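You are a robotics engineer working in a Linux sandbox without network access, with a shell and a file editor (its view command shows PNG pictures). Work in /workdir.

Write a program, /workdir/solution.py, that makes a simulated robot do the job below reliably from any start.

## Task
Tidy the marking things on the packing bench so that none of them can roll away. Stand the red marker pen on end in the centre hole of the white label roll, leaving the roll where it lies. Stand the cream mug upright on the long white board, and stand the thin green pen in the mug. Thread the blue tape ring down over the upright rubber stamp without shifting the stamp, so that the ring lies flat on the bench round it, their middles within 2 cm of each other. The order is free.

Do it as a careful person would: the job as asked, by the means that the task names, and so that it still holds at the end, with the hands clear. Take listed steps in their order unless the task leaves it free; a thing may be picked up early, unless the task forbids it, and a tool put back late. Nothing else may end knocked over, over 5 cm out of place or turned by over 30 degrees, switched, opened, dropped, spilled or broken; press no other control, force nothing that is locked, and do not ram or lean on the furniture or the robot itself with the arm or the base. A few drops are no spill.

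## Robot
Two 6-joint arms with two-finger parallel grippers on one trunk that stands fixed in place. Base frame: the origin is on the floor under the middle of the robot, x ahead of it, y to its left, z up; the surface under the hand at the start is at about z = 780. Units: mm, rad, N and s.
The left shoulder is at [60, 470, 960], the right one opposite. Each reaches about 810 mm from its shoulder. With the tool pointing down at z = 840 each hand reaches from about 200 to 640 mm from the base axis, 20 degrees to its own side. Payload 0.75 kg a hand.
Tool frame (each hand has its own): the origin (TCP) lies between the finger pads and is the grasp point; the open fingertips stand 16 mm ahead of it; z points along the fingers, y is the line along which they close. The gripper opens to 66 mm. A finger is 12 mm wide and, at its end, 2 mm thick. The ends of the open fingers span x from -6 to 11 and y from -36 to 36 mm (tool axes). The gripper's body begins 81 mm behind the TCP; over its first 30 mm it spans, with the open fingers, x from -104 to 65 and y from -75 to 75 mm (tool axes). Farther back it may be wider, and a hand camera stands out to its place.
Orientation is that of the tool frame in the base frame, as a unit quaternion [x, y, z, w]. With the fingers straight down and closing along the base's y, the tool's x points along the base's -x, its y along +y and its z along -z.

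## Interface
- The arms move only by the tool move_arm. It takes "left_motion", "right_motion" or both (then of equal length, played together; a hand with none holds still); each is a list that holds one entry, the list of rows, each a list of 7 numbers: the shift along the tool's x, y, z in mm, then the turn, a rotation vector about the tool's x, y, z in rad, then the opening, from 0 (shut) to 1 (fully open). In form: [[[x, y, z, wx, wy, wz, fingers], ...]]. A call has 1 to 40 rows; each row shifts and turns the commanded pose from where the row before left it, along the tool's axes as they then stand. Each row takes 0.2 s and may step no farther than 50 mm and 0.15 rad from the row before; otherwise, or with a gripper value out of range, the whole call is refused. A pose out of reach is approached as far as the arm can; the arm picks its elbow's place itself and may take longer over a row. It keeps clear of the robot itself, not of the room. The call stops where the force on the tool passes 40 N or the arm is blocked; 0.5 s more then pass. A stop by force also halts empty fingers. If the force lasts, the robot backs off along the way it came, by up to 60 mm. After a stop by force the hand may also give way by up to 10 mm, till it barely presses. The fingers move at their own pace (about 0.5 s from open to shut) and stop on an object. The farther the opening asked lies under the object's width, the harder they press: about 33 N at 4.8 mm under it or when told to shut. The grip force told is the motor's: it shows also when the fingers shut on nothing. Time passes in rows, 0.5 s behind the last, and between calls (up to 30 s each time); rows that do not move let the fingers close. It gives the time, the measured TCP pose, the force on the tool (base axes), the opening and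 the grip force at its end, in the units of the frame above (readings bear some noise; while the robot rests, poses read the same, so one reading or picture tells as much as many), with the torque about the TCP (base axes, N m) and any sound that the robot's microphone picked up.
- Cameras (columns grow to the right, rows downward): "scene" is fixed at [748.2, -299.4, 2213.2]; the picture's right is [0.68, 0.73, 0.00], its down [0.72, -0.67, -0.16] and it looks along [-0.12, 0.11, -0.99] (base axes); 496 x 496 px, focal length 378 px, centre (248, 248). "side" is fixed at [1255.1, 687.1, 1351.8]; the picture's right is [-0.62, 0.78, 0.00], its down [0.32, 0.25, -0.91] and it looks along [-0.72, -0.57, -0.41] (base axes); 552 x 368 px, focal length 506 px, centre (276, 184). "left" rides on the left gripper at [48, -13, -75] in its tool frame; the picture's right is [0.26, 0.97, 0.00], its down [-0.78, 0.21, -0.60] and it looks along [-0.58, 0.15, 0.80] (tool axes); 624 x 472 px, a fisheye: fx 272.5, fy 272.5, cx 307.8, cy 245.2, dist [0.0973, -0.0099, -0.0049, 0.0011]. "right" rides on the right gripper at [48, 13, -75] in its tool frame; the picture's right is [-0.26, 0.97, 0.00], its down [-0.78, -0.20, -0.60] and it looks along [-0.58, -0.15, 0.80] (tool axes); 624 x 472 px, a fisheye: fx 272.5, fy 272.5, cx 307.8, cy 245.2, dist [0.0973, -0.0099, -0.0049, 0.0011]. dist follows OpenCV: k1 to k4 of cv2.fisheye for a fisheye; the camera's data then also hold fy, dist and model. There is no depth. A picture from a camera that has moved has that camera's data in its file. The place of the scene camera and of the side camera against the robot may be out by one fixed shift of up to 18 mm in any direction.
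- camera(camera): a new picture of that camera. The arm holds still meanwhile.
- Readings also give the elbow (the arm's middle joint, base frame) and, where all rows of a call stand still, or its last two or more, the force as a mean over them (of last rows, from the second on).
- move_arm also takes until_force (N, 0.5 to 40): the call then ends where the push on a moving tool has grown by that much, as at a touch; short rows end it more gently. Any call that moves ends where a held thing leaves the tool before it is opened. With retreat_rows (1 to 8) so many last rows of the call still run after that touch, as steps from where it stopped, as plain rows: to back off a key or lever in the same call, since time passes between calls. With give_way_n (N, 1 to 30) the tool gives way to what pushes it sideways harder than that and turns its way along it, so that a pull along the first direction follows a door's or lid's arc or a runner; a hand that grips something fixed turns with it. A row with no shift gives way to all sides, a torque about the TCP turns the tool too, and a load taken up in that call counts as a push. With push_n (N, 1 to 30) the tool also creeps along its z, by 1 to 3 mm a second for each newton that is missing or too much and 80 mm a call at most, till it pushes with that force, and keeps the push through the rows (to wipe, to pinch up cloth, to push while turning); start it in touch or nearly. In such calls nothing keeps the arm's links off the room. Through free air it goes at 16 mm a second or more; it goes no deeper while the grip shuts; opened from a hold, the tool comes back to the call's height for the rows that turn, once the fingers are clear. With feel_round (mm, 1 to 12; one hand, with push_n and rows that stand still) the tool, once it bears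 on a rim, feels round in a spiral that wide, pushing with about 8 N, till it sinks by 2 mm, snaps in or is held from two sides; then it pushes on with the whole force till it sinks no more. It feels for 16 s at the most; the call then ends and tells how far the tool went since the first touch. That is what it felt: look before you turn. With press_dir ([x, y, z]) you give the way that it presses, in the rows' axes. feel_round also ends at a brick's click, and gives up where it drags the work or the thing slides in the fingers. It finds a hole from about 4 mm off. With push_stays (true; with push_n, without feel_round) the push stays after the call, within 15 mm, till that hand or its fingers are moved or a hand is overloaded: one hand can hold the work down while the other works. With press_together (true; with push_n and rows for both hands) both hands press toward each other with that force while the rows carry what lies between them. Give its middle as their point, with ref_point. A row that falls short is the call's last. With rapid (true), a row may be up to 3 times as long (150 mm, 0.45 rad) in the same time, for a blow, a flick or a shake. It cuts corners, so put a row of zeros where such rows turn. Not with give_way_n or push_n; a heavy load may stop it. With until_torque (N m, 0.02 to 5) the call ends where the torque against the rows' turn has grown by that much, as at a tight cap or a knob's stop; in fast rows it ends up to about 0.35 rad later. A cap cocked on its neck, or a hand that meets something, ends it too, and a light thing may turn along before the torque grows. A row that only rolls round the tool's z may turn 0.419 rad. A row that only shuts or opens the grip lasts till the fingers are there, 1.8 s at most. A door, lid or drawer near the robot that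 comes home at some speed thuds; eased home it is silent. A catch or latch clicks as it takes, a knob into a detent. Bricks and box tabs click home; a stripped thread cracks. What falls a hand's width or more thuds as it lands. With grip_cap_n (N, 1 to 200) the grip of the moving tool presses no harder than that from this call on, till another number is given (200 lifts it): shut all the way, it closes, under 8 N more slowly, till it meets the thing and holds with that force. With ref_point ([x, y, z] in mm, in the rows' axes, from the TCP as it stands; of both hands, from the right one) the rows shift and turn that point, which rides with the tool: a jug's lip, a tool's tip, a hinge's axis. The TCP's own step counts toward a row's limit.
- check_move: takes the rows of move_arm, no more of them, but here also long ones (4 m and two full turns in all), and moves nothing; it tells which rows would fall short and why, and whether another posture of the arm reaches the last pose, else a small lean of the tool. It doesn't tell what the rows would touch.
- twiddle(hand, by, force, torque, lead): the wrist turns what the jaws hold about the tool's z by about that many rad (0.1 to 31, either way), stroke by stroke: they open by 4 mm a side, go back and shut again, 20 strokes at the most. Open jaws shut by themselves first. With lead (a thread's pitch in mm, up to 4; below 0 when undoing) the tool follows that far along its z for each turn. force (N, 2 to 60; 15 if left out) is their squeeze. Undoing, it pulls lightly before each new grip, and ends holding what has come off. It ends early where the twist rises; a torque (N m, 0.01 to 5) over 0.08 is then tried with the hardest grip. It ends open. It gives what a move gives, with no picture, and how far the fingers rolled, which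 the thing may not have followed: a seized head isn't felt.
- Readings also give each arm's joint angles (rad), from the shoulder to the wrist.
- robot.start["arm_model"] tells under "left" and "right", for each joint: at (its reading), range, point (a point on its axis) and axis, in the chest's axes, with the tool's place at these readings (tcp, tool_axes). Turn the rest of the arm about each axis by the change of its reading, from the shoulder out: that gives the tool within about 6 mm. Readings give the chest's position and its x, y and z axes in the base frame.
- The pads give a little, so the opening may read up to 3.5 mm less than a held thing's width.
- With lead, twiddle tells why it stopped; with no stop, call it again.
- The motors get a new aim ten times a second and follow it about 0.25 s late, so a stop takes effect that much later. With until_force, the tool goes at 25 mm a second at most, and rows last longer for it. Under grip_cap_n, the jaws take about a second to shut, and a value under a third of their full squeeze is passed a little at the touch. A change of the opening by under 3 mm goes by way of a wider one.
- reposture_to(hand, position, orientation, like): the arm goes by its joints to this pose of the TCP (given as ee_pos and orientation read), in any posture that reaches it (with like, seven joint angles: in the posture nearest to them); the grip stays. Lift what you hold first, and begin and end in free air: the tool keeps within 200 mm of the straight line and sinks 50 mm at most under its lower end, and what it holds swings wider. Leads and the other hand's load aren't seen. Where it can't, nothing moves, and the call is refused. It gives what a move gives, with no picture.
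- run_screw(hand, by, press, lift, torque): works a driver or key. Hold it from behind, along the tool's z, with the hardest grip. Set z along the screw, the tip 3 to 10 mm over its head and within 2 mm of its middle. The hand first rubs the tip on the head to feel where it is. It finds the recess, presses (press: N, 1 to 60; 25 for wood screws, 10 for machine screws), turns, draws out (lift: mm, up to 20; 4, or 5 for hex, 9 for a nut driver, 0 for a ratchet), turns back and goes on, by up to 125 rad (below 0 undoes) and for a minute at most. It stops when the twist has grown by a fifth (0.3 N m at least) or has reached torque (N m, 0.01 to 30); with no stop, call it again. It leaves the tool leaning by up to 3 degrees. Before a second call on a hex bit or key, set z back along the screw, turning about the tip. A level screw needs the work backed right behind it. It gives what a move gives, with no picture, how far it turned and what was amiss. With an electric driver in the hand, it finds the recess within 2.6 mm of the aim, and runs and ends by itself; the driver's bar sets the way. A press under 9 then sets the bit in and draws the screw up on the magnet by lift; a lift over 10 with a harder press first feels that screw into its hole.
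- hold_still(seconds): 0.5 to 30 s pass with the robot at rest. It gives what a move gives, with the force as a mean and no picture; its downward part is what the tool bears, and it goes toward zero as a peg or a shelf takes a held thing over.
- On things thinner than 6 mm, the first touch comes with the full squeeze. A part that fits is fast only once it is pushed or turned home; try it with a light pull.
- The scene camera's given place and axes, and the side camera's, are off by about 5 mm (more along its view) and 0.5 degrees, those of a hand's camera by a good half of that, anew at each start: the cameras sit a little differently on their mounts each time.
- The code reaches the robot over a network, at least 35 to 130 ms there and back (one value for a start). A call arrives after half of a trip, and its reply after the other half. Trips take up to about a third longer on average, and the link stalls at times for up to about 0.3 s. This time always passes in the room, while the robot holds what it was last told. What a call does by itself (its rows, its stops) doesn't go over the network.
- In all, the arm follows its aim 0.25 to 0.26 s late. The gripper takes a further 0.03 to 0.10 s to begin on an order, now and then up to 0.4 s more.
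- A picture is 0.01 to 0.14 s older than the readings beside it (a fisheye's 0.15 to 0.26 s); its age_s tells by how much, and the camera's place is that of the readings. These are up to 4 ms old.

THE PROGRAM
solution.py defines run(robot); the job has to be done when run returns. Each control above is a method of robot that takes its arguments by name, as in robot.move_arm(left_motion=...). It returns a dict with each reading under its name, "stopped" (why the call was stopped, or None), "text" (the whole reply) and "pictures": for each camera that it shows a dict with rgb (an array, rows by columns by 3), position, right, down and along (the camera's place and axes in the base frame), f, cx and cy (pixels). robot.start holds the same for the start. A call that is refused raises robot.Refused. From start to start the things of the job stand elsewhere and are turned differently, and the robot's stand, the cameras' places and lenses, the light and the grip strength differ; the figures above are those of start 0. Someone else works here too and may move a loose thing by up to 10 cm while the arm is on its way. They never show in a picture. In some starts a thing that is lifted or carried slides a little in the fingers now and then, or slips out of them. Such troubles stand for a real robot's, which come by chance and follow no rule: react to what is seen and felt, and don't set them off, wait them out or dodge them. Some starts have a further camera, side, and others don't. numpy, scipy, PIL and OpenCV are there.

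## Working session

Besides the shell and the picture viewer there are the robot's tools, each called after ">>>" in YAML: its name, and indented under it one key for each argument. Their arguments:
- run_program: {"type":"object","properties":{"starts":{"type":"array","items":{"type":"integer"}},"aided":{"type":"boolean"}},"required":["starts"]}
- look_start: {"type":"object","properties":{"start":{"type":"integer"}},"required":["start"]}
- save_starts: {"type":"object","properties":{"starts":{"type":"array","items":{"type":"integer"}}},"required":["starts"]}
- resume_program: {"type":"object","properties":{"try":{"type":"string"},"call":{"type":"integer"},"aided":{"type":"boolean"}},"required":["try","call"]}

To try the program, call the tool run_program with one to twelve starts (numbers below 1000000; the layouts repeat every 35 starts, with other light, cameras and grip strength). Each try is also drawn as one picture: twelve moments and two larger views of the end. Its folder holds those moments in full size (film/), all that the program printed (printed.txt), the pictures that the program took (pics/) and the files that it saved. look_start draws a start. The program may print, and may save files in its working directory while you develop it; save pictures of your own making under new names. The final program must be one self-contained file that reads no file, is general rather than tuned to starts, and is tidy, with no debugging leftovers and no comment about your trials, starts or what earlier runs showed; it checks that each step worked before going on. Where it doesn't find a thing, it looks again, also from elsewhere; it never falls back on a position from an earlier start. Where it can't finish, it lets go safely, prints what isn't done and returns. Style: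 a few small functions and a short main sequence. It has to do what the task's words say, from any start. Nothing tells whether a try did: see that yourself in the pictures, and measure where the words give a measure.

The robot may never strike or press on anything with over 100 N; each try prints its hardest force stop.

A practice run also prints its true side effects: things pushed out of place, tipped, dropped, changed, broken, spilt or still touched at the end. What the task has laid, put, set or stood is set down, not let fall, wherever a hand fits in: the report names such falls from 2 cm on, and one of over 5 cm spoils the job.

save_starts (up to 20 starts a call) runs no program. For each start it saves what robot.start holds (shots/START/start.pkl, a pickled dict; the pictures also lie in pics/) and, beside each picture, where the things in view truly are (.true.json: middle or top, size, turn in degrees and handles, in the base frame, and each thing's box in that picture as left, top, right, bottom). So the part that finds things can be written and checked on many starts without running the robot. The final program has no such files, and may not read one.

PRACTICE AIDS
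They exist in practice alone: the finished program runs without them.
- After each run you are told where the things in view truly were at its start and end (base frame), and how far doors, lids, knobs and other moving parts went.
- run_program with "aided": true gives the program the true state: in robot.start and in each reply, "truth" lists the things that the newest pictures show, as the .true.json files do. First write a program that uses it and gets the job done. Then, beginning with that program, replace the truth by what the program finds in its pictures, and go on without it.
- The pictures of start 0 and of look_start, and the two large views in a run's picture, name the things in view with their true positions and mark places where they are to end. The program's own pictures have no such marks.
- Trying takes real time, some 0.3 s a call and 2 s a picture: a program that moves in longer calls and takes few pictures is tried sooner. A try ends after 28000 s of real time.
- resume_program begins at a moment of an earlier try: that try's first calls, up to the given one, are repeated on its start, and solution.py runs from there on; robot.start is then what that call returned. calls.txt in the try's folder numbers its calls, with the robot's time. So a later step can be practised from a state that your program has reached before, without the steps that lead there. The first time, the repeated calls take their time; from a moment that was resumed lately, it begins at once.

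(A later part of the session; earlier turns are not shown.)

```bash
cd /workdir; cat src/f_plan.py src/g_cell.py
```

```text
# ---------------------------------------------------------------- choosing grips and ways

# tools: the tool's possible poses in the thing's frame. Then the openings to approach, to hold and to let go,
# and the least and the most width that is read while the thing is held.
# sway: the cost of rolling the forearm with it, which tilts it on the way.
Grips = namedtuple("Grips", "tools costs approach hold release widths sway", defaults=[0])
# poses: the thing's possible poses in the target's frame. stages: heights above them at which to look and correct.
# leeway: how nearly the pose has to be met.
Goal = namedtuple("Goal", "target poses costs stages leeway")
Plan = namedtuple("Plan", "cost hand grip spot")
FURNITURE = [box((-300, -2000, 0), (2000, 2000, BENCH_Z)), box((-300, -600, 0), (178, 600, 833)),
             box((-300, -45, 0), (100, 45, 2000))]
BODY = np.r_[grid(np.linspace(-104, 65, 9), np.linspace(-75, 75, 7), [-81, -111]), grid([-45, 45], [-45, 45], [-160, -220])]
# The point in the tool's frame that its camera sees best.
SIGHT = np.array([6, 0, 192])


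def finger_points(width):
    heights = np.arange(15, -81, -8)
    sections = np.transpose([np.interp(heights, FINGER[::-1, 0], column) for column in FINGER[::-1].T])
    corners = np.vstack([finger_corners(sections, width, side) for side in (1, -1)])
    return np.linspace(corners[:, :2], corners[:, 2:], 4).reshape(-1, 3)


def clearance(points, things, furniture=FURNITURE):
    """The least distance of each set of points from the things and the furniture."""
    gaps = [solid(points) for solid in furniture] + [distance_to(name, pose, points) for name, pose in things.items()]
    return np.min(gaps, axis=(0, -1))


def crowding(tools, width, things):
    """The cost of the hand's nearness to anything at these tool poses; the fingers may touch the bench."""
    fingers = clearance(apply(tools, finger_points(width)), things, FURNITURE[1:])
    body = clearance(apply(tools, BODY), things)
    return 3 * ramp(fingers, 15, 0) ** 2 + 3 * ramp(body, 30, 0) ** 2 + np.where((fingers < 2) | (body < 6), np.inf, 0)


def strain(arm, tools, heights):
    """The cost of the joints' nearness to their limits at these tool poses and at some heights above them."""
    q = np.array([inverse(arm.shoulder, raised(tools, height)) for height in (0, *heights)])
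    room = np.minimum(q - JOINT_LOW, JOINT_HIGH - q).min(axis=0) / [1, 0.25, 0.8, 1, 1, 1]
    unfit = (room.min(axis=-1) < 0.12) | (np.ptp(q, axis=0).max(axis=-1) > 1.2)
    return ramp(room, 0.7, 0) ** 2 @ [1, 1, 4, 1, 1, 1] + np.where(unfit, np.inf, 0)


def leaning(side, degrees):
    """Tool axes that close along y; with a positive lean the camera is on the upper side."""
    return turn(Z, side * np.pi) @ FINGERS_DOWN @ turn(Y, np.radians(degrees))


def rim_grips():
    """Grips on the mug's wall, away from its handle; leaning fingers hold the curved wall only by their very ends."""
    bearing, side, lean = grid(np.arange(60, 301, 20), [0, 1], np.arange(0, -61, -5)).T
    heights = np.interp(-lean, [0, 30, 60], [87, 89, 98])
    tools = turn(Z, np.radians(bearing - 90)) @ raised(frame(36 * Y), heights) @ leaning(side, lean)
    costs = (lean / 45) ** 2 + 8 * ramp(-lean, 40, 60) ** 2 + ((bearing - 180) / 240) ** 2
    return Grips(tools, costs, 36, 0, 28, (2.5, 11), 2)


def inside_grips():
    """Grips that spread the fingers inside the tape ring."""
    heading, lean = grid(around(8), np.arange(-20, 21, 5)).T
    tools = turn(Z, heading) @ frame(25 * Z) @ leaning(0, lean) @ frame([-3, 0, 4])
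    return Grips(tools, (lean / 15) ** 2, 30, FULL_OPENING, 46, (47, 63.5))


def rod_grips(radius, depth, spots, best_spot):
    """Grips across a lying rod, with the fingertips this deep below its axis."""
    spot, side, lean = grid(spots, [0, 1], np.arange(-35, 36, 5)).T
    tips = frame(np.c_[spot, 0 * spot, 4.5 * np.abs(np.sin(np.radians(lean))) - depth])
    tools = turn(Y, -np.pi / 2) @ tips @ leaning(side, lean) @ frame([-3, 0, -15])
    costs = ((np.abs(lean) - 30) / 25) ** 2 + 0.5 * (lean < 0) + ((np.abs(spot) - best_spot) / 40) ** 2
    return Grips(tools, costs, 2 * radius + 24, 0, 2 * radius + 22, (2 * radius - 6, 2 * radius + 4))


def on_board():
    x, y, heading = grid([-30, -20, -10, 0, 10, 20, 30], np.linspace(-136, 136, 17), around(24)).T
    margin = np.minimum(71 - np.abs(x), 186 - np.abs(y))
    return Goal("board", frame(np.c_[x, y, 0 * x + 16]) @ turn(Z, heading), 3 * ramp(margin, 75, 40) ** 3, (22,), 8)


def in_mug():
    heading, slant, end = grid(around(36), np.radians(np.arange(-20, 21, 5)), [0, np.pi]).T
    poses = frame(50 * Z) @ turn(Z, heading) @ turn(Y, slant) @ frame(np.outer(71 - 43 / np.cos(slant), Z)) @ turn(Y, end)
    return Goal("mug", poses, (slant / 0.44) ** 2, (105, 45), 5)


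def centred(target, height, stages):
    return Goal(target, frame(height * Z) @ turn(Z, around(72)), np.zeros(72), stages, 1)


def on_bench(name, things):
    """Free places to lay a thing down, best where both arms reach."""
    x, y, heading = grid(np.arange(240, 441, 25), np.arange(-360, 361, 30), around(12)).T
    poses = frame(np.c_[x, y, 0 * x + BENCH_Z]) @ turn(Z, heading) @ SHAPES[name].rest
    room = clearance(apply(poses, hull(name)[::3]), things, FURNITURE[1:])
    costs = np.abs(y) / 50 + x / 200 + 3 * ramp(room, 50, 15) ** 2
    return Goal(None, poses[room > 15], costs[room > 15], (25,), 4)


def choose(arm, pose, grips, goal, things):
    """The best pair of a grip on the thing at this pose and a spot for it; with no pose it is held already."""
    tools, costs, target = grips.tools, grips.costs, things.get(goal.target, frame())
    if pose is not None:
        costs = costs + strain(arm, pose @ tools, (50, 100))
        fit = np.isfinite(costs)
        tools, costs = tools[fit], costs[fit] + crowding(pose @ tools[fit], grips.approach, things)
    best = Plan(np.inf, arm.hand, None, None)
    for i in np.argsort(costs):
        if costs[i] + goal.costs.min() >= best.cost:
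            break
        places, start = target @ goal.poses @ tools[i], arm.q if pose is None else inverse(arm.shoulder, pose @ tools[i])
        ways = inverse(arm.shoulder, places) - start
        totals = costs[i] + goal.costs + 0.15 * norm(ways, axis=1) + grips.sway * ways[:, 3] ** 2
        open_spots = np.flatnonzero(totals < best.cost)
        totals[open_spots] += strain(arm, places[open_spots], goal.stages[:1])
        for j in np.argsort(totals)[:80]:
            if totals[j] >= best.cost:
                break
            total = totals[j] + crowding(places[j], grips.release, things)
            if total < best.cost:
                best = Plan(total, arm.hand, tools[i], goal.poses[j])
    return best


def viewpoint(arm, point, best_lean, load, things):
    """The best tool pose from which the hand's camera sees a point, near the present posture, and its cost."""
    heading, lean = grid(around(24), np.arange(-60, 41, 10)).T
    tools = frame(point) @ turn(Z, heading) @ leaning(0, lean) @ frame(-SIGHT)
    costs = strain(arm, tools, ()) + 0.3 * norm(inverse(arm.shoulder, tools) - arm.q, axis=1)
    costs += 9 * ramp(clearance(apply(tools, load), things), 40, 10) + (0 if best_lean is None else ((lean - best_lean) / 25) ** 2)
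    return costs.min(), tools[costs.argmin()]


# ---------------------------------------------------------------- the robot at its bench

PARKING = {"left": (270, 560, 1040), "right": (270, -560, 1040)}
LOOKOUTS = [(330, 0), (330, 230), (330, 460), (520, 350), (560, 120), (520, -150), (330, -230), (400, -450)]
FROM_ABOVE, FROM_ASIDE = 10, -20


class Cell:
    """The robot, with what it knows of the bench. One arm works at a time, while the other is parked."""

    def __init__(self, robot):
        self.robot, self.arms = robot, {hand: Arm(robot, hand) for hand in PARKING}
        self.map, self.hand, self.view = Map(self.arms), "left", None
        for camera in ("scene", *self.arms):
            self.study(View(camera, robot.start["pictures"][camera]), SHAPES)

    @property
    def arm(self):
        return self.arms[self.hand]

    @property
    def tool(self):
        return self.map.tool(self.hand)

    def study(self, view, sought):
        """Learn from a picture, searching it for the sought things; returns the names of all that were seen."""
        self.view = view
        if view.camera in self.arms:
            arm = self.arms[view.camera]
            arm.note(view.read_pose @ inv(arm.mount))
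            self.map.drift(view.camera)
            self.map.calibrate_mount(view, arm.width)
            view.hide_fingers(inv(self.map.camera(view)) @ self.map.tool(view.camera), arm.width)
        return {name for name in SHAPES if self.map.observe(view, name, name in sought)}

    def look(self, *sought, camera=None):
        camera = camera or self.hand
        return self.study(View(camera, self.robot.camera(camera=camera)["pictures"][camera]), sought)

    def joints(self, tool):
        """The joint readings at which the tool truly has this pose."""
        q = inverse(self.arm.shoulder, tool)
        for _ in range(3):
            q = inverse(self.arm.shoulder, tool @ inv(self.map.correction(self.hand, q)))
        return q

    def load(self):
        """Points that span the hand and what it holds, in the tool's frame."""
        held = [apply(inv(self.tool) @ self.map.pose(name), hull(name)) for name in self.map.holder]
        return np.vstack([BODY[::2], finger_points(FULL_OPENING)[::5], *held])

    def move(self, tool, pace=0.5):
        """Move the tool in a straight line."""
        line = self.tool @ twist(np.outer(np.linspace(1 / 6, 1, 6), step_between(self.tool, tool)))
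        self.arm.follow([self.joints(pose) for pose in line], pace)

    def rise(self, height):
        """Move the tool straight up; from a touch it comes short at first."""
        goal = raised(self.tool, height)
        for _ in range(2):
            if goal[2, 3] - self.tool[2, 3] > 10:
                self.move(goal, 0.4)

    def settle(self, tool, within):
        """Correct the tool's place, in free air, until it is this near the pose."""
        for _ in range(3):
            if norm((self.tool - tool)[:3, 3] * [1, 1, 0.3]) > within or apart(self.tool, tool) > 4 * within:
                self.move(tool)

    def travel(self, tool):
        """Go to a pose by the joints, rising as far as the hand and its load need to clear what is on the way."""
        arm, heights = self.arm, np.arange(0, 160, 10)
        path = np.linspace(arm.q, self.joints(tool), 24)
        tools = np.array([forward(arm.shoulder, q)[0] @ self.map.correction(self.hand, q) for q in path])
        gaps = clearance(apply(raised(tools, heights[:, None]), self.load()), self.map.resting())
        lifts = np.max((gaps < np.clip(gaps[0, [0, -1]].min() - 3, 10, 25)) * (heights[:, None] + 10), axis=0)
        lifts = maximum_filter1d(np.minimum(np.maximum.accumulate(lifts), np.maximum.accumulate(lifts[::-1])[::-1]), 7)
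        lifts = uniform_filter1d(lifts.astype(float), 5)
        lifted = [inverse(arm.shoulder, raised(forward(arm.shoulder, q)[0], lift)) for q, lift in zip(path, lifts)]
        arm.follow(np.unwrap([*lifted, path[-1]], axis=0), 0.7 if self.map.holder else 1.0)

    def park(self, hand):
        self.hand = hand
        if norm(self.arm.pose[:3, 3] - PARKING[hand]) > 60:
            self.travel(frame(PARKING[hand]) @ FINGERS_DOWN)

    def use(self, hand):
        self.park("left" if hand == "right" else "right")
        self.hand = hand

    def look_at(self, point, lean, *sought):
        """Look at a point from close by, with the hand that holds something or else with the one that does it best."""
        views = {hand: viewpoint(self.arms[hand], point, lean, self.load(), self.map.resting())
                 for hand in self.map.holder.values() or self.arms}
        hand = min(views, key=lambda hand: views[hand][0] + 1.5 * (hand != self.hand))
        if np.isinf(views[hand][0]):
            return self.look(*sought, camera="scene")
        self.use(hand)
        self.travel(views[hand][1])
        return self.look(*sought)

    def inspect(self, name, lean, *sought):
        points = apply(self.map.pose(name), hull(name))
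        return self.look_at(np.r_[self.map.pose(name)[:2, 3], points[:, 2].max() - 10], lean, *sought)

    def locate(self, name):
        """Make sure that a thing's place is known, looking from more and more places."""
        if name in self.map.anchors or name in self.look(name) or name in self.look(name, camera="scene"):
            return
        for x, y in LOOKOUTS:
            if name in self.look_at((x, y, BENCH_Z + 90), 0, name) or name in self.look(name, camera="scene"):
                return
        raise Trouble(f"the {name} is nowhere to be seen")
```

```bash
cd /workdir; cat src/h_work.py dev/tail.py
```

```text
# ---------------------------------------------------------------- the job

Job = namedtuple("Job", "words grips goal")
JOBS = {
    "mug": Job("stand the mug on the board", rim_grips(), on_board()),
    "pen": Job("stand the pen in the mug", rod_grips(5, 5.5, [-45, -37, 37, 45], 37), in_mug()),
    "tape": Job("thread the tape ring over the stamp", inside_grips(), centred("stamp", 0, (90, 27, 8))),
    "marker": Job("stand the marker in the roll", rod_grips(8.7, 7.5, [-10, 5, 20, 35], 5), centred("roll", 67.5, (50, 30))),
}


def best_plan(cell, name, pose, goal):
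    plans = [choose(arm, pose, JOBS[name].grips, goal, cell.map.resting(name)) for arm in cell.arms.values()]
    return min(plans, key=lambda plan: plan.cost)


def stopover(cell, name):
    """Places on the bench, rated also by how well a thing can be taken on from there to its goal."""
    bench = on_bench(name, cell.map.resting(name))
    some = np.argsort(bench.costs, kind="stable")[:250:5]
    onward = [best_plan(cell, name, pose, JOBS[name].goal).cost for pose in bench.poses[some]]
    return bench._replace(poses=bench.poses[some], costs=bench.costs[some] + onward)


def prepare(cell, name):
    """See a thing from close by and plan its way: to its goal, or to a place where it can be gripped anew."""
    cell.locate(JOBS[name].goal.target)
    cell.locate(name)
    if name not in cell.inspect(name, FROM_ABOVE, name):
        cell.map.forget(name)
        cell.locate(name)
        cell.inspect(name, FROM_ABOVE, name)
    goal = JOBS[name].goal
    plan = best_plan(cell, name, cell.map.pose(name), goal)
    if plan.grip is None:
        goal = stopover(cell, name)
        plan = best_plan(cell, name, cell.map.pose(name), goal)
    if plan.grip is None:
        raise Trouble(f"neither arm has a way to move the {name}")
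    return plan, goal


def approach(cell, name, plan):
    """Bring the fingers to a thing, looking on the way; False if it is no longer where it was."""
    planned = cell.map.pose(name) @ plan.grip
    cell.use(plan.hand)
    cell.arm.opening = JOBS[name].grips.approach
    cell.travel(raised(planned, 35) @ frame(-50 * Z))
    for leeway, within in ((25, 8), (10, 2.5)):
        if name not in cell.look() or apart(cell.map.pose(name) @ plan.grip, planned) > leeway:
            cell.move(raised(planned, 70))
            return False
        planned = cell.map.pose(name) @ plan.grip
        cell.settle(raised(planned, 32), within)
    cell.move(planned)
    if cell.tool[2, 3] > max(planned[2, 3] + 3, BENCH_Z + 20):
        cell.move(raised(cell.tool, (planned - cell.tool)[2, 3]))
    cell.look()
    return True


def is_held(cell, name):
    least, most = JOBS[name].grips.widths
    return name in cell.map.holder and least < cell.arm.width < most


def pick(cell, name):
    """Grip a thing and lift it a little; returns the goal that it was gripped for."""
    for _ in range(4):
        plan, goal = prepare(cell, name)
        if approach(cell, name, plan):
            break
    else:
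        raise Trouble(f"the {name} is never where it was seen")
    cell.arm.grip(JOBS[name].grips.hold)
    cell.map.assume(name, cell.map.pose(name), IN_HAND, cell.hand)
    if is_held(cell, name):
        cell.rise(28)
        cell.look()
    if not is_held(cell, name):
        raise Trouble(f"the {name} is not in the hand")
    return goal


def lower(cell, name, goal, spot):
    """Carry the held thing over a spot and lower it in stages; False if it catches on something on the way down."""
    def tool_at(height):
        pose = cell.map.resting().get(goal.target, frame()) @ spot
        return raised(pose, height) @ inv(cell.map.pose(name)) @ cell.tool

    top = goal.stages[0] + 15
    cell.travel(tool_at(top))
    seen = cell.look() | {None}
    if goal.target not in seen and goal.leeway > 4:
        seen = cell.look(camera="scene")
    if goal.target not in seen:
        if goal.target not in cell.inspect(goal.target, None, goal.target):
            cell.map.forget(goal.target)
            raise Trouble(f"the {goal.target} is not where it was seen")
        cell.travel(tool_at(top))
    for height in (*goal.stages, -1.5 - goal.leeway / 2):
        cell.move(tool_at(height), 0.3)
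        cell.look()
        if not is_held(cell, name):
            raise Trouble(f"the {name} has slipped out")
        if (cell.tool - tool_at(max(height, 0)))[2, 3] > 6 + goal.leeway and height != goal.stages[0]:
            cell.rise(top - height)
            return False
        if height > 20:
            cell.settle(tool_at(height), goal.leeway)
    return True


def let_go(cell, name):
    """Open the fingers and take the hand away upwards."""
    cell.arm.grip(JOBS[name].grips.release)
    if name in cell.map.holder:
        cell.map.assume(name, cell.map.pose(name), IN_HAND)
    cell.rise(np.clip(BENCH_Z + 165 - cell.tool[2, 3], 45, 100))


def place(cell, name, goal):
    """Set the held thing down at a goal."""
    for _ in range(4):
        grips = JOBS[name].grips._replace(tools=[inv(cell.map.pose(name)) @ cell.tool], costs=[0])
        plan = choose(cell.arm, None, grips, goal, cell.map.resting())
        if plan.spot is not None and lower(cell, name, goal, plan.spot):
            return let_go(cell, name)
    raise Trouble(f"the {name} does not go down at its place")


def empty_hand(cell, name):
    """Lay what the hand still holds on a free place of the bench or, failing that, straight down."""
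    if is_held(cell, name):
        try:
            cell.rise(40)
            return place(cell, name, on_bench(name, cell.map.resting()))
        except Trouble:
            if is_held(cell, name):
                drops = np.arange(0, 400, 2)
                gaps = clearance(apply(raised(cell.map.pose(name), -drops), hull(name)), cell.map.resting())
                cell.arm.drive([cell.joints(raised(cell.tool, -drops[np.argmax(gaps < 0)]))], 0.3)
    if name in cell.map.holder:
        let_go(cell, name)
    elif clearance(apply(cell.tool, cell.load()), cell.map.resting()) < 10:
        cell.rise(50)


def pen_shows_in_mug(cell):
    """Whether there is something green in the mug's mouth in the latest picture."""
    mouth = np.vstack([circle(radius, 95, 4 * radius) for radius in range(2, 32, 2)])
    pose = inv(cell.map.camera(cell.view)) @ cell.map.pose("mug")
    red, green, _ = sample(cell.view.rgb, cell.view.project(apply(pose, mouth))).T
    greenness = (green - red) / (green + 20)
    return np.mean(greenness > np.median(greenness) + 0.18) > 0.015


def is_done(cell, name):
    """Look whether a thing that was last known near its goal now rests there; if it is not seen, it is forgotten."""
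    goal = JOBS[name].goal
    if name not in cell.map.anchors or goal.target not in cell.map.anchors:
        return False
    spots = cell.map.pose(goal.target) @ goal.poses
    spot = spots[norm((spots - cell.map.pose(name)) * [30, 30, 30, 1], axis=(1, 2)).argmin()]
    if norm((spot - cell.map.pose(name))[:2, 3]) > 45:
        return False
    for lean, errors in ((FROM_ASIDE, AT_GOAL), (2 * FROM_ASIDE, SLID)):
        cell.map.assume(name, spot, errors)
        seen = cell.inspect(name, lean)
        if name == "pen" and "mug" in seen and pen_shows_in_mug(cell):
            return True
        if name != "pen" and name in seen:
            misses = (cell.map.pose(goal.target) @ goal.poses - cell.map.pose(name))[:, :3]
            return np.min(norm(misses[..., 3] / [16, 16, 6], axis=1) + norm(misses[..., 2], axis=1)) < 1
    cell.map.forget(name)
    return False


def attempt(cell, name):
    """Move a thing once; returns whether it is at its goal afterwards."""
    for step in (lambda: place(cell, name, pick(cell, name)), lambda: empty_hand(cell, name), lambda: is_done(cell, name)):
        try:
            if step():
                return True
        except (Trouble, cell.robot.Refused) as trouble:
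            print(f"While trying to {JOBS[name].words}: {trouble}")
    return False


def run(robot):
    cell, undone = Cell(robot), list(JOBS)
    for name in 2 * list(JOBS):
        ready = name in undone and JOBS[name].goal.target not in undone
        if ready and any(attempt(cell, name) for _ in range(3)):
            undone.remove(name)
    for name in undone:
        print(f"Not done: {JOBS[name].words}")
    with suppress(Trouble):
        cell.park(cell.hand)


# ---- development logging
import pickle as _pk, time as _tm, traceback as _tb, types as _ty
np.set_printoptions(precision=2,suppress=True,linewidth=200)
_TN={'tape':'masking tape','roll':'large label roll','stamp':'rubber stamp','marker':'marker pen','mug':'mug','board':'stop board','pen':'pen'}
_L={'n':0,'truth':None,'looks':[],'call':0,'q':[]}
_log=open('log.txt','w');_print=print
def print(*a):
    _print(*a,file=_log,flush=True)
    t=' '.join(map(str,a))
    if not t.startswith(('#','PLAN','  ','DONE')) or 'stopped' in t or 'sound' in t: _print(f"#{_L['call']}",t.split(': the force on')[0][-110:])
class _Proxy:
    def __init__(s,r): s.r=r;s.start=r.start;s.Refused=r.Refused;_L['truth']=r.start.get('truth')
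    def __getattr__(s,k):
        def f(**a):
            r=getattr(s.r,k)(**a);_L['call']+=1
            if k=='camera': _L['truth']=r.get('truth')
            else:
                h=a.get('hand') or ('left' if 'left_motion' in a else 'right')
                who='/'.join(f.name for f in _tb.extract_stack()[-8:-2] if f.name not in('run','follow','g','drive'))
                print(f"#{_L['call']} t={r['time_s']} {h[0]} {who} n={len(a.get(h+'_motion',[[]])[0])} p={r[h+'_ee_pos']} F={r[h+'_contact_force']} w={r[h+'_grip_width']} gf={r[h+'_grasp_force']}",r['stopped'] or '',[l for l in r['text'].split('\n') if 'sound' in l or 'short' in l] or '')
            return r
        return f
def _err(M,n):
    P=M.pose(n);t=[t for t in _L['truth'] or [] if t['name']==_TN[n]]
    c=apply(P,{'mug':[18.5,0,47.5],'tape':[0,0,12.5],'roll':[0,0,21],'stamp':[0,0,39],'board':[0,0,8]}.get(n,[0,0,0]))[0]
    tl=np.degrees(np.arccos(np.clip(P[2,2],-1,1)))
    return (f"{np.round(c-t[0]['centre'],1)} tilt {tl:.0f}/{t[0].get('tilt')}" if t else f"at {c.round(1)} tilt {tl:.0f}")
_study=Cell.study;_fit=View.fit;_upd=Map.update
def _u(s,view,name,fit):
    _L['q'].append((name,round(float(fit.quality),2)));return _upd(s,view,name,fit)
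Map.update=_u
def _s(s,view,sought):
    M=s.map;t=_tm.process_time();_L['q']=[]
    snap=dict(call=_L['call'],camera=view.camera,picture=view.picture,sought=list(sought),truth=_L['truth'],map=copy.deepcopy({k:v for k,v in vars(M).items() if k!='arms'}),arms={h:copy.deepcopy({k:v for k,v in vars(a).items() if k!='robot'}) for h,a in s.arms.items()})
    seen=_study(s,view,sought);snap['seen']=seen;_L['looks'].append(snap);q=dict(_L['q'])
    print(f"#{_L['call']} LOOK{len(_L['looks'])-1} {view.camera} {list(sought)} {_tm.process_time()-t:.1f}s fing={q.get(None)} | "+' | '.join(f"{n}{'*' if n in M.holder else ''} q{q.get(n)} {_err(M,n)}" for n in SHAPES if n in seen),'MISSED',[n for n in [*sought,*M.holder] if n not in seen] or '')
    return seen
Cell.study=_s
_choose=choose
def _ln(T): return round(np.degrees(np.arccos(min(1,-T[2,2])))*np.sign(T[2,0]))
def choose(arm,pose,grips,goal,things):
    t=_tm.process_time();p=_choose(arm,pose,grips,goal,things)
    if p.grip is None: print('PLAN none',arm.hand,goal.target,f'{_tm.process_time()-t:.1f}s');return p
    T=arm.pose if pose is None else pose@p.grip;G=things.get(goal.target,frame())@p.spot@p.grip
    print('PLAN',arm.hand,goal.target,round(p.cost,2),'lean',_ln(T),inverse(arm.shoulder,T),'grip',p.grip[:3,3].round(),'->',G[:3,3].round(),_ln(G),inverse(arm.shoulder,G),f'{_tm.process_time()-t:.1f}s')
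    return p
_move=Cell.move
def g(s,tool,*a,**k):
    r=_move(s,tool,*a,**k);T=s.tool
    print('     miss',(T-tool)[:3,3].round(1),(step_between(tool,T)[3:]*1e3).round(),'offs',(s.arm.offset*1e3).round(),'q',s.arm.q);return r
Cell.move=g
_prep=prepare
def prepare(c,n):
    _L['picks']=_L.get('picks','')+' '+n;return _prep(c,n)
_done=is_done
def is_done(c,n):
    r=_done(c,n);print('DONE?',n,r);return r
_run=run
def run(robot):
    try: _run(_Proxy(robot));_print('picks',_L.get('picks'))
    finally: _pk.dump(_L['looks'],open('looks.pkl','wb'))
```

```bash
cd /workdir; python3 dev/log.py 013_start37 0 32 | cut -c1-260
```

```text
#0 LOOK0 scene ['tape', 'roll', 'stamp', 'marker', 'mug', 'board', 'pen'] fNone mug q0.99 [2.3 -3.6 0.5] tilt 0/0|board q1.0 [-0.7 -8.6 -1.] tilt 0/0 MISSED ['pen']
#0 LOOK1 left ['tape', 'roll', 'stamp', 'marker', 'mug', 'board', 'pen'] f0.98 mug q0.88 [-5.1 -7.1 0.5] tilt 0/0|board q0.95 [-8.4 -9.9 -1.] tilt 0/0MISSED ['roll']
#0 LOOK2 right ['tape', 'roll', 'stamp', 'marker', 'mug', 'board', 'pen'] f1.0 mug q1.0 [1.5 -0.2 0.6] tilt 0/0|board q0.99 [1.1 0.1 -1.] tilt 0/0
#1 r look_at/use/park/travel p[261,-562,1040] F[10,-3,7] w=66.1 
#2 l prepare/insp/travel p[328,293,1057] F[14,-7,6] w=66.1 
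#3 LOOK3 left ['mug'] f1.0 mug q0.73 [1. 0.3 0.6] tilt 0/0
PLAN left board 6.19 lean -45 [-1.03 0.38 1.93 0.35 1.55 -2.78] grip [18. 31. 94.] -> [734. 223. 889.] -45 [-0.4 0.99 0.72 0.3 0.68 -0.42] 1.3s
PLAN none right board 0.0s
#4 l pick/approach/travel p[256,234,948] F[0,1,3] w=36.1 
#5 LOOK4 left [] f0.95 mug q0.74 [-0.9 2.3 0.6] tilt 0/0 
#6 l approach/settle/move p[252,271,904] F[6,-13,-3] w=36.1  miss [-0.4 -0.5 -1.]
#7 LOOK5 left [] f0.85 mug q0.98 [-1.8 2.3 0.6] tilt 0/0 
#8 l approach/settle/move p[252,272,904] F[6,-10,-4] w=36.1  miss [0.2 1.3 -0.6]
#9 l pick/approach/move p[252,270,874] F[2,-2,7] w=36.1  miss [-0.1 -1.5 2.2]
#10 LOOK6 left [] f0.67 mug q0.97 [-2.6 2.6 0.6] tilt 0/0 
#11 l pick/grip p[251,270,874] F[-2,3,6] w=5.6 
#12 l pick/rise/move p[250,270,896] F[0,1,-13] w=5.6  miss [-1.6 1.1 -5.1]
#13 LOOK7 left [] f0.58 mug* q0.95 [-2.7 3.8 0.8] tilt 4/3 
PLAN left board 4.73 lean -45 [-1.05 0.34 1.9 0.34 1.62 -2.85] grip [18. 31. 93.] -> [722. 229. 889.] -42 [-0.4 0.95 0.79 0.29 0.71 -0.44] 0.0s
#14 l place/lower/travel p[721,219,926] F[-2,1,2] w=3.6 
#15 LOOK8 left [] f0.8 mug* q0.68 [-9.9 6.9 9.5] tilt 5/9|board q0.74 [-1.2 4.9 -1.] tilt 0/0 
#16 l place/lower/move p[720,223,908] F[-34,13,-3] w=3.6  miss [-2.9 -1.5 -6.8]
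#17 LOOK9 left [] f0.78 mug* q0.88 [-4.6 6.1 5.8] tilt 4/3|board q0.8 [1.1 4.6 -1.1] tilt 0/0 
#18 l lower/settle/move p[700,237,904] F[-7,3,19] w=3.9  miss [-27.9 11.4 -17.4]
#19 l lower/settle/move p[695,239,882] F[28,-11,7] w=4.2 STOP@7
#20 l lower/settle/move p[693,237,876] F[5,-5,27] w=4.5  miss [-34.1 11.8 -44.4]
#21 l lower/settle/move p[690,241,841] F[19,-8,20] w=4.5  miss [-36.3 14.5 -77.8]
#22 l place/lower/move p[695,242,830] F[-24,11,16] w=5.6  miss [-32.5 16.7 -61.7]
#23 LOOK10 left [] fNone mug* q0.7 [-14.8 17.4 -71.9] tilt 35/21 
#24 l place/let_go/grip p[692,240,820] F[16,-7,14] w=27.7 
#25 l let_go/rise/move p[655,254,838] F[34,-12,-3] w=27.7  miss [-38.4 14.6 -81.]
#26 l let_go/rise/move p[659,256,861] F[36,-14,1] w=28.0  miss [-34.8 16.5 -58.4]
DONE? mug False
#27 l prepare/insp/travel p[594,273,980] F[25,-9,5] w=27.7 
#28 LOOK11 left ['mug'] f1.0 MISSED ['mug']
#29 LOOK12 left ['mug'] f1.0 MISSED ['mug']
#30 LOOK13 scene ['mug'] fNone MISSED ['mug']
#31 l prepare/locate/look_at/travel p[328,33,1082] F[-5,8,-11] w=27.7 
#32 LOOK14 left ['mug'] f0.92 MISSED ['mug']
```

```bash
cd /workdir; python3 dev/log.py 013_start14 0 22 | cut -c1-260; echo; python3 dev/log.py 013_start9 0 36 | cut -c1-260
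```

```text
#0 LOOK0 scene ['tape', 'roll', 'stamp', 'marker', 'mug', 'board', 'pen'] fNone mug q0.76 [43.4 13.2 0.5] tilt 0/0|board q1.0 [7.9 0.1 -1.] tilt 0/0MISSED ['marker']
#0 LOOK1 left ['tape', 'roll', 'stamp', 'marker', 'mug', 'board', 'pen'] f1.0 mug q0.81 [37.8 15.2 0.5] tilt 0/0|board q0.86 [3. 0.8 -1.] tilt 0/0MISSED ['tape']
#0 LOOK2 right ['tape', 'roll', 'stamp', 'marker', 'mug', 'board', 'pen'] f1.0 board q1.0 [3.9 -0.3 -1.] tilt 0/0MISSED ['mug']
#1 r look_at/use/park/travel p[271,-561,1036] F[12,-3,5] w=66.0 
#2 l prepare/insp/travel p[487,430,1045] F[-15,0,-5] w=66.0 
#3 LOOK3 left ['mug'] f0.95 mug q0.93 [3.4 -2.6 0.8] tilt 0/0|board q1.0 [5.7 -2.9 -1.] tilt 0/0 
PLAN left board 1.05 lean -30 [0.05 0.48 1.63 -0.44 1.36 2.33] grip [18. -31. 89.] -> [625. 238. 885.] -30 [-0.27 0.76 1.07 -0.46 0.99 1.03] 0.7s
PLAN none right board 0.0s
#4 l pick/approach/travel p[467,431,949] F[3,0,6] w=36.0 
#5 LOOK4 left [] f0.97 mug q0.88 [3.6 -3.3 1.] tilt 0/0|board q0.96 [5.2 -3.6 -1.] tilt 0/0
#6 l approach/settle/move p[452,409,904] F[3,0,5] w=36.0  miss [0.4 0.6 1.6]
#7 LOOK5 left [] f0.83 mug q0.89 [3.2 -2.9 1.1] tilt 0/0|board q0.97 [4.6 -3.3 -1.] tilt 0/0
#8 l pick/approach/move p[450,408,871] F[2,1,6] w=36.0  miss [-0.6 -1.4 0.6]
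#9 LOOK6 left [] f0.85 mug q0.88 [2.3 -2.5 1.2] tilt 1/0|board q1.0 [3.8 -2.8 -1.] tilt 0/0
#10 l pick/grip p[450,408,870] F[4,1,4] w=5.6 
#11 l pick/rise/move p[448,408,888] F[0,1,-11] w=5.6  miss [-3.6 0.3 -9.8]
#12 LOOK7 left [] fNone mug* q0.94 [0.7 -1.1 0.3] tilt 3/2|board q0.96 [3.1 -2.6 -1.] tilt 0/0 
PLAN left board 0.35 lean -30 [0.04 0.45 1.62 -0.4 1.43 2.36] grip [20. -30. 91.] -> [630. 229. 887.] -28 [-0.33 0.74 1.1 -0.3 0.89 0.66] 0.0s
#13 l place/lower/travel p[605,268,956] F[4,-1,-6] w=0.0 stopped in row 18 (left hand): the held thing left the tool; the commanded pose is now the measured one 
While trying to stand the mug on the board: the left arm stopped in row 18 (left hand): the held thing left the tool; the commanded pose is now the measured one
#14 l empty_hand/let_go/grip p[606,269,960] F[25,-7,3] w=28.0 
#15 l let_go/rise/move p[602,273,1033] F[-1,0,-2] w=28.0  miss [-3.2 4.1 28.3]
#16 l insp/travel p[577,305,1060] F[18,-5,8] w=28.0 
#17 LOOK8 left [] f1.0 board q0.92 [3.5 -2.6 -1.1] tilt 0/0 
#18 l insp/travel p[540,322,1062] F[19,-6,5] w=28.0 
#19 LOOK9 left [] f0.97 board q0.99 [3.4 -2.5 -1.1] tilt 0/0 
DONE? mug False
#20 LOOK10 left ['mug'] f0.93 board q0.98 [3.4 -2.5 -1.1] tilt 0/0 MISSED ['mug']
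#21 LOOK11 scene ['mug'] fNone board q1.0 [3.3 -2.6 -1.] tilt 0/0MISSED ['mug']
#22 l prepare/locate/look_at/travel p[310,61,1043] F[-7,14,-7] w=28.0 

#0 LOOK0 scene ['tape', 'roll', 'stamp', 'marker', 'mug', 'board', 'pen'] fNone mug q0.98 [19.1 5.6 0.5] tilt 0/0|board q1.0 [17.7 5.8 -1.] tilt 0/0
#0 LOOK1 left ['tape', 'roll', 'stamp', 'marker', 'mug', 'board', 'pen'] f1.0 mug q0.82 [4.8 -2.7 0.6] tilt 0/0|board q0.98 [7.7 -1. -1.] tilt 0/0
#0 LOOK2 right ['tape', 'roll', 'stamp', 'marker', 'mug', 'board', 'pen'] f1.0 board q1.0 [7. -1.2 -1.] tilt 0/0MISSED ['mug']
#1 r look_at/use/park/travel p[269,-556,1035] F[12,-4,4] w=65.9 
#2 l prepare/insp/travel p[320,441,1053] F[13,-1,5] w=65.9 
#3 LOOK3 left ['mug'] f1.0 mug q0.77 [1.7 -1.5 0.6] tilt 0/0 
PLAN left board 8.33 lean -50 [0.03 0.38 1.98 -0.47 1.55 2.71] grip [-28. 23. 95.] -> [718. 141. 891.] -50 [-0.47 1.02 0.71 0.05 0.54 -0.07] 1.3s
PLAN none right board 0.0s
#4 l pick/approach/travel p[347,410,946] F[-12,-2,0] w=35.9 
#5 LOOK4 left [] f1.0 
#6 l pick/approach/move p[316,387,947] F[14,2,-3] w=35.9  miss [-0.1 1.7 -2.2]
#7 l prepare/insp/travel p[259,397,1059] F[9,-3,7] w=35.9 
#8 LOOK5 left ['mug'] f0.72 mug q0.93 [2.7 -3.9 0.6] tilt 0/0|board q0.96 [5. -0.8 -1.] tilt 0/0 
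PLAN left board 8.41 lean -50 [-0.42 0.5 1.76 0.49 1.62 -2.65] grip [-28. -23. 95.] -> [682. 77. 891.] -50 [-0.55 1.02 0.71 -0.09 0.54 0.11] 1.4s
PLAN none right board 0.0s
#9 l pick/approach/travel p[396,392,943] F[-14,7,0] w=35.9 
#10 LOOK6 left [] f1.0 mug q0.96 [2.5 -3.8 0.6] tilt 0/0 
#11 l approach/settle/move p[379,430,910] F[14,-8,-5] w=35.9  miss [-0.4 -2.5 -2.5]
#12 LOOK7 left [] f0.98 mug q0.95 [2.3 -4. 0.6] tilt 0/0 
#13 l approach/settle/move p[379,432,910] F[12,-5,-6] w=35.9  miss [0.6 -0. -1.1]
#14 l pick/approach/move p[379,433,884] F[2,-2,6] w=35.9  miss [0.4 0.6 5.]
#15 l pick/approach/move p[379,432,879] F[1,0,4] w=35.9  miss [-0.1 -0.3 -0.1]
#16 LOOK8 left [] f0.65 mug q0.98 [2.8 -4.2 0.6] tilt 0/0 
#17 l pick/grip p[378,431,879] F[2,-2,6] w=6.2 
#18 l pick/rise/move p[377,431,899] F[0,0,-13] w=5.9  miss [-2.2 0.1 -7.2]
#19 LOOK9 left [] fNone mug* q0.95 [1.6 -1.9 0.6] tilt 3/3 
PLAN left board 6.4 lean -52 [-0.43 0.48 1.73 0.5 1.72 -2.7] grip [-26. -23. 95.] -> [667. 68. 891.] -47 [-0.57 1.01 0.7 -0.09 0.62 0.11] 0.0s
#20 l place/lower/travel p[663,69,913] F[1,-1,3] w=5.7 
#21 LOOK10 left [] fNone mug* q0.8 [5.4 0.1 1.1] tilt 2/4|board q1.0 [4.4 -0.2 -0.9] tilt 0/0 
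#22 l place/lower/move p[662,70,907] F[-16,10,-2] w=5.7 STOP@7
#23 l place/lower/move p[662,70,903] F[-18,11,-3] w=5.7 STOP@6
#24 l place/lower/move p[664,70,904] F[-13,8,-2] w=5.7 STOP@6
#25 l place/lower/move p[662,71,896] F[-9,5,-2] w=5.7 STOP@5
While trying to stand the mug on the board: the left arm STOP@5
#26 l empty_hand/rise/move p[662,71,893] F[-12,8,-4] w=5.7 STOP@5
#27 l empty_hand/rise/move p[660,72,910] F[-21,14,-4] w=5.7 STOP@8
#28 l empty_hand/rise/move p[660,72,908] F[-20,14,-4] w=5.7 STOP@5
#29 l empty_hand/rise/move p[661,72,908] F[-4,2,0] w=5.7 STOP@5
#30 l empty_hand p[662,72,893] F[6,-3,2] w=5.7 
#31 l empty_hand/let_go/grip p[662,72,890] F[-7,5,0] w=27.8 
#32 l let_go/rise/move p[662,73,951] F[-6,3,-7] w=27.8  miss [-0.1 0.6 7.1]
#33 l insp/travel p[583,158,1035] F[3,-3,6] w=27.8 
#34 LOOK11 left [] f0.97 mug q0.75 [5.3 -0.7 0.8] tilt 2/0|board q1.0 [4.6 -0.7 -0.9] tilt 0/0 
DONE? mug True
#35 l prepare/insp/travel p[292,17,965] F[-11,19,-4] w=27.8 
#36 LOOK12 left ['pen'] f0.97 pen q1.0 [4. -3.1 -0.1] tilt 90/0 
PLAN left mug 1.45 lean 10 [-1.09 0.56 1.7 -0.13 0.73 -2.54] grip [-10. 0. 51.] -> [660. 105. 924.] -86 [-0.72 0.94 1.17 2.08 0.79 -2.32] 0.1s
PLAN none right mug 0.1s
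```

```bash
cd /workdir; grep -n -A1 -E '^#(14|16|18|19|20|21|22|24|25|26) t=' runs/013_start37/log.txt | cut -c1-330; sed -n 12,28p runs/013_start37/calls.txt | cut -c1-400
```

```text
24:#14 t=57.8 l <lambda>/place/lower/travel n=32 p=[720.9, 218.8, 926.2] F=[-2.3, 1.3, 1.8] w=3.6 gf=23.9  
25-#15 LOOK8 left [] 0.6s fing=0.8 | mug* q0.68 [-9.9  6.9  9.5] tilt 5/9 | board q0.74 [-1.2  4.9 -1. ] tilt 0/0 MISSED 
26:#16 t=62.6 l place/lower/move n=17 p=[720.5, 222.9, 908.4] F=[-33.5, 13.2, -3.4] w=3.6 gf=24.0  
27-     miss [-2.9 -1.5 -6.8] [ 0. 16. -7.] offs [  2. -28.  -7.   7.  -4.   1.] q [-0.39  1.03  0.53  0.16  0.96 -0.36]
--
29:#18 t=66.3 l lower/settle/move n=11 p=[699.5, 237.1, 903.5] F=[-6.7, 2.6, 18.9] w=3.9 gf=23.8  
30-     miss [-27.9  11.4 -17.4] [-16.  72.   7.] offs [ 1. 33.  3.  5.  7.  1.] q [-0.38  1.01  0.52  0.1   1.11 -0.33]
31:#19 t=68.5 l lower/settle/move n=7 p=[694.9, 238.6, 881.9] F=[27.6, -10.6, 7.3] w=4.2 gf=24.0 stopped in row 7 (left hand): the force on the tool passed its limit at 40 N (the readings are from after the stop); the commanded pose is now the measured one 
32:#20 t=71.2 l lower/settle/move n=10 p=[693.1, 237.4, 875.7] F=[5.4, -4.6, 27.4] w=4.5 gf=23.7  
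33-     miss [-34.1  11.8 -44.4] [-33. 133.  25.] offs [  5.  40.  42.   1. -26.  -8.] q [-0.38  1.07  0.49  0.1   1.16 -0.32]
34:#21 t=73.0 l lower/settle/move n=6 p=[690.1, 240.7, 841.1] F=[19.4, -8.1, 20.5] w=4.5 gf=24.2  
35-     miss [-36.3  14.5 -77.8] [-29. 155.  10.] offs [ 3. 28. 13.  3.  2. -4.] q [-0.37  1.09  0.56  0.09  1.1  -0.34]
36:#22 t=76.0 l place/lower/move n=12 p=[694.7, 242.5, 830.5] F=[-24.5, 11.3, 16.4] w=5.6 gf=23.9  
37-     miss [-32.5  16.7 -61.7] [-35. 163.   9.] offs [ -3.  11.  48.   9. -24. -11.] q [-0.37  1.14  0.5   0.09  1.11 -0.33]
--
39:#24 t=78.1 l <genexpr>/attempt/<lambda>/place/let_go/grip n=2 p=[692.3, 239.8, 819.5] F=[16.0, -7.1, 13.7] w=27.7 gf=0.1  
40:#25 t=80.3 l let_go/rise/move n=8 p=[654.8, 254.4, 838.0] F=[34.5, -12.5, -2.8] w=27.7 gf=0.0  
41-     miss [-38.4  14.6 -81. ] [-46. 179.   8.] offs [ -1. -16.  24.   1.  -4.   1.] q [-0.38  1.08  0.55  0.09  1.31 -0.33]
42:#26 t=82.4 l let_go/rise/move n=7 p=[658.6, 256.1, 861.3] F=[36.1, -13.7, 0.7] w=28.0 gf=1.0  
43-     miss [-34.8  16.5 -58.4] [-43. 156.  10.] offs [ -3. -17.  23.  -6. -11.   3.] q [-0.37  1.05  0.53  0.09  1.33 -0.32]
12 50.1 s move_arm
13 50.2 s camera
14 57.8 s move_arm
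15 58.0 s camera
16 62.6 s move_arm
17 62.7 s camera
18 66.3 s move_arm
19 68.5 s move_arm
20 71.2 s move_arm
21 73.0 s move_arm
22 76.0 s move_arm
23 76.2 s camera
24 78.1 s move_arm
25 80.3 s move_arm
26 82.4 s move_arm
27 87.7 s move_arm
28 87.8 s camera
```

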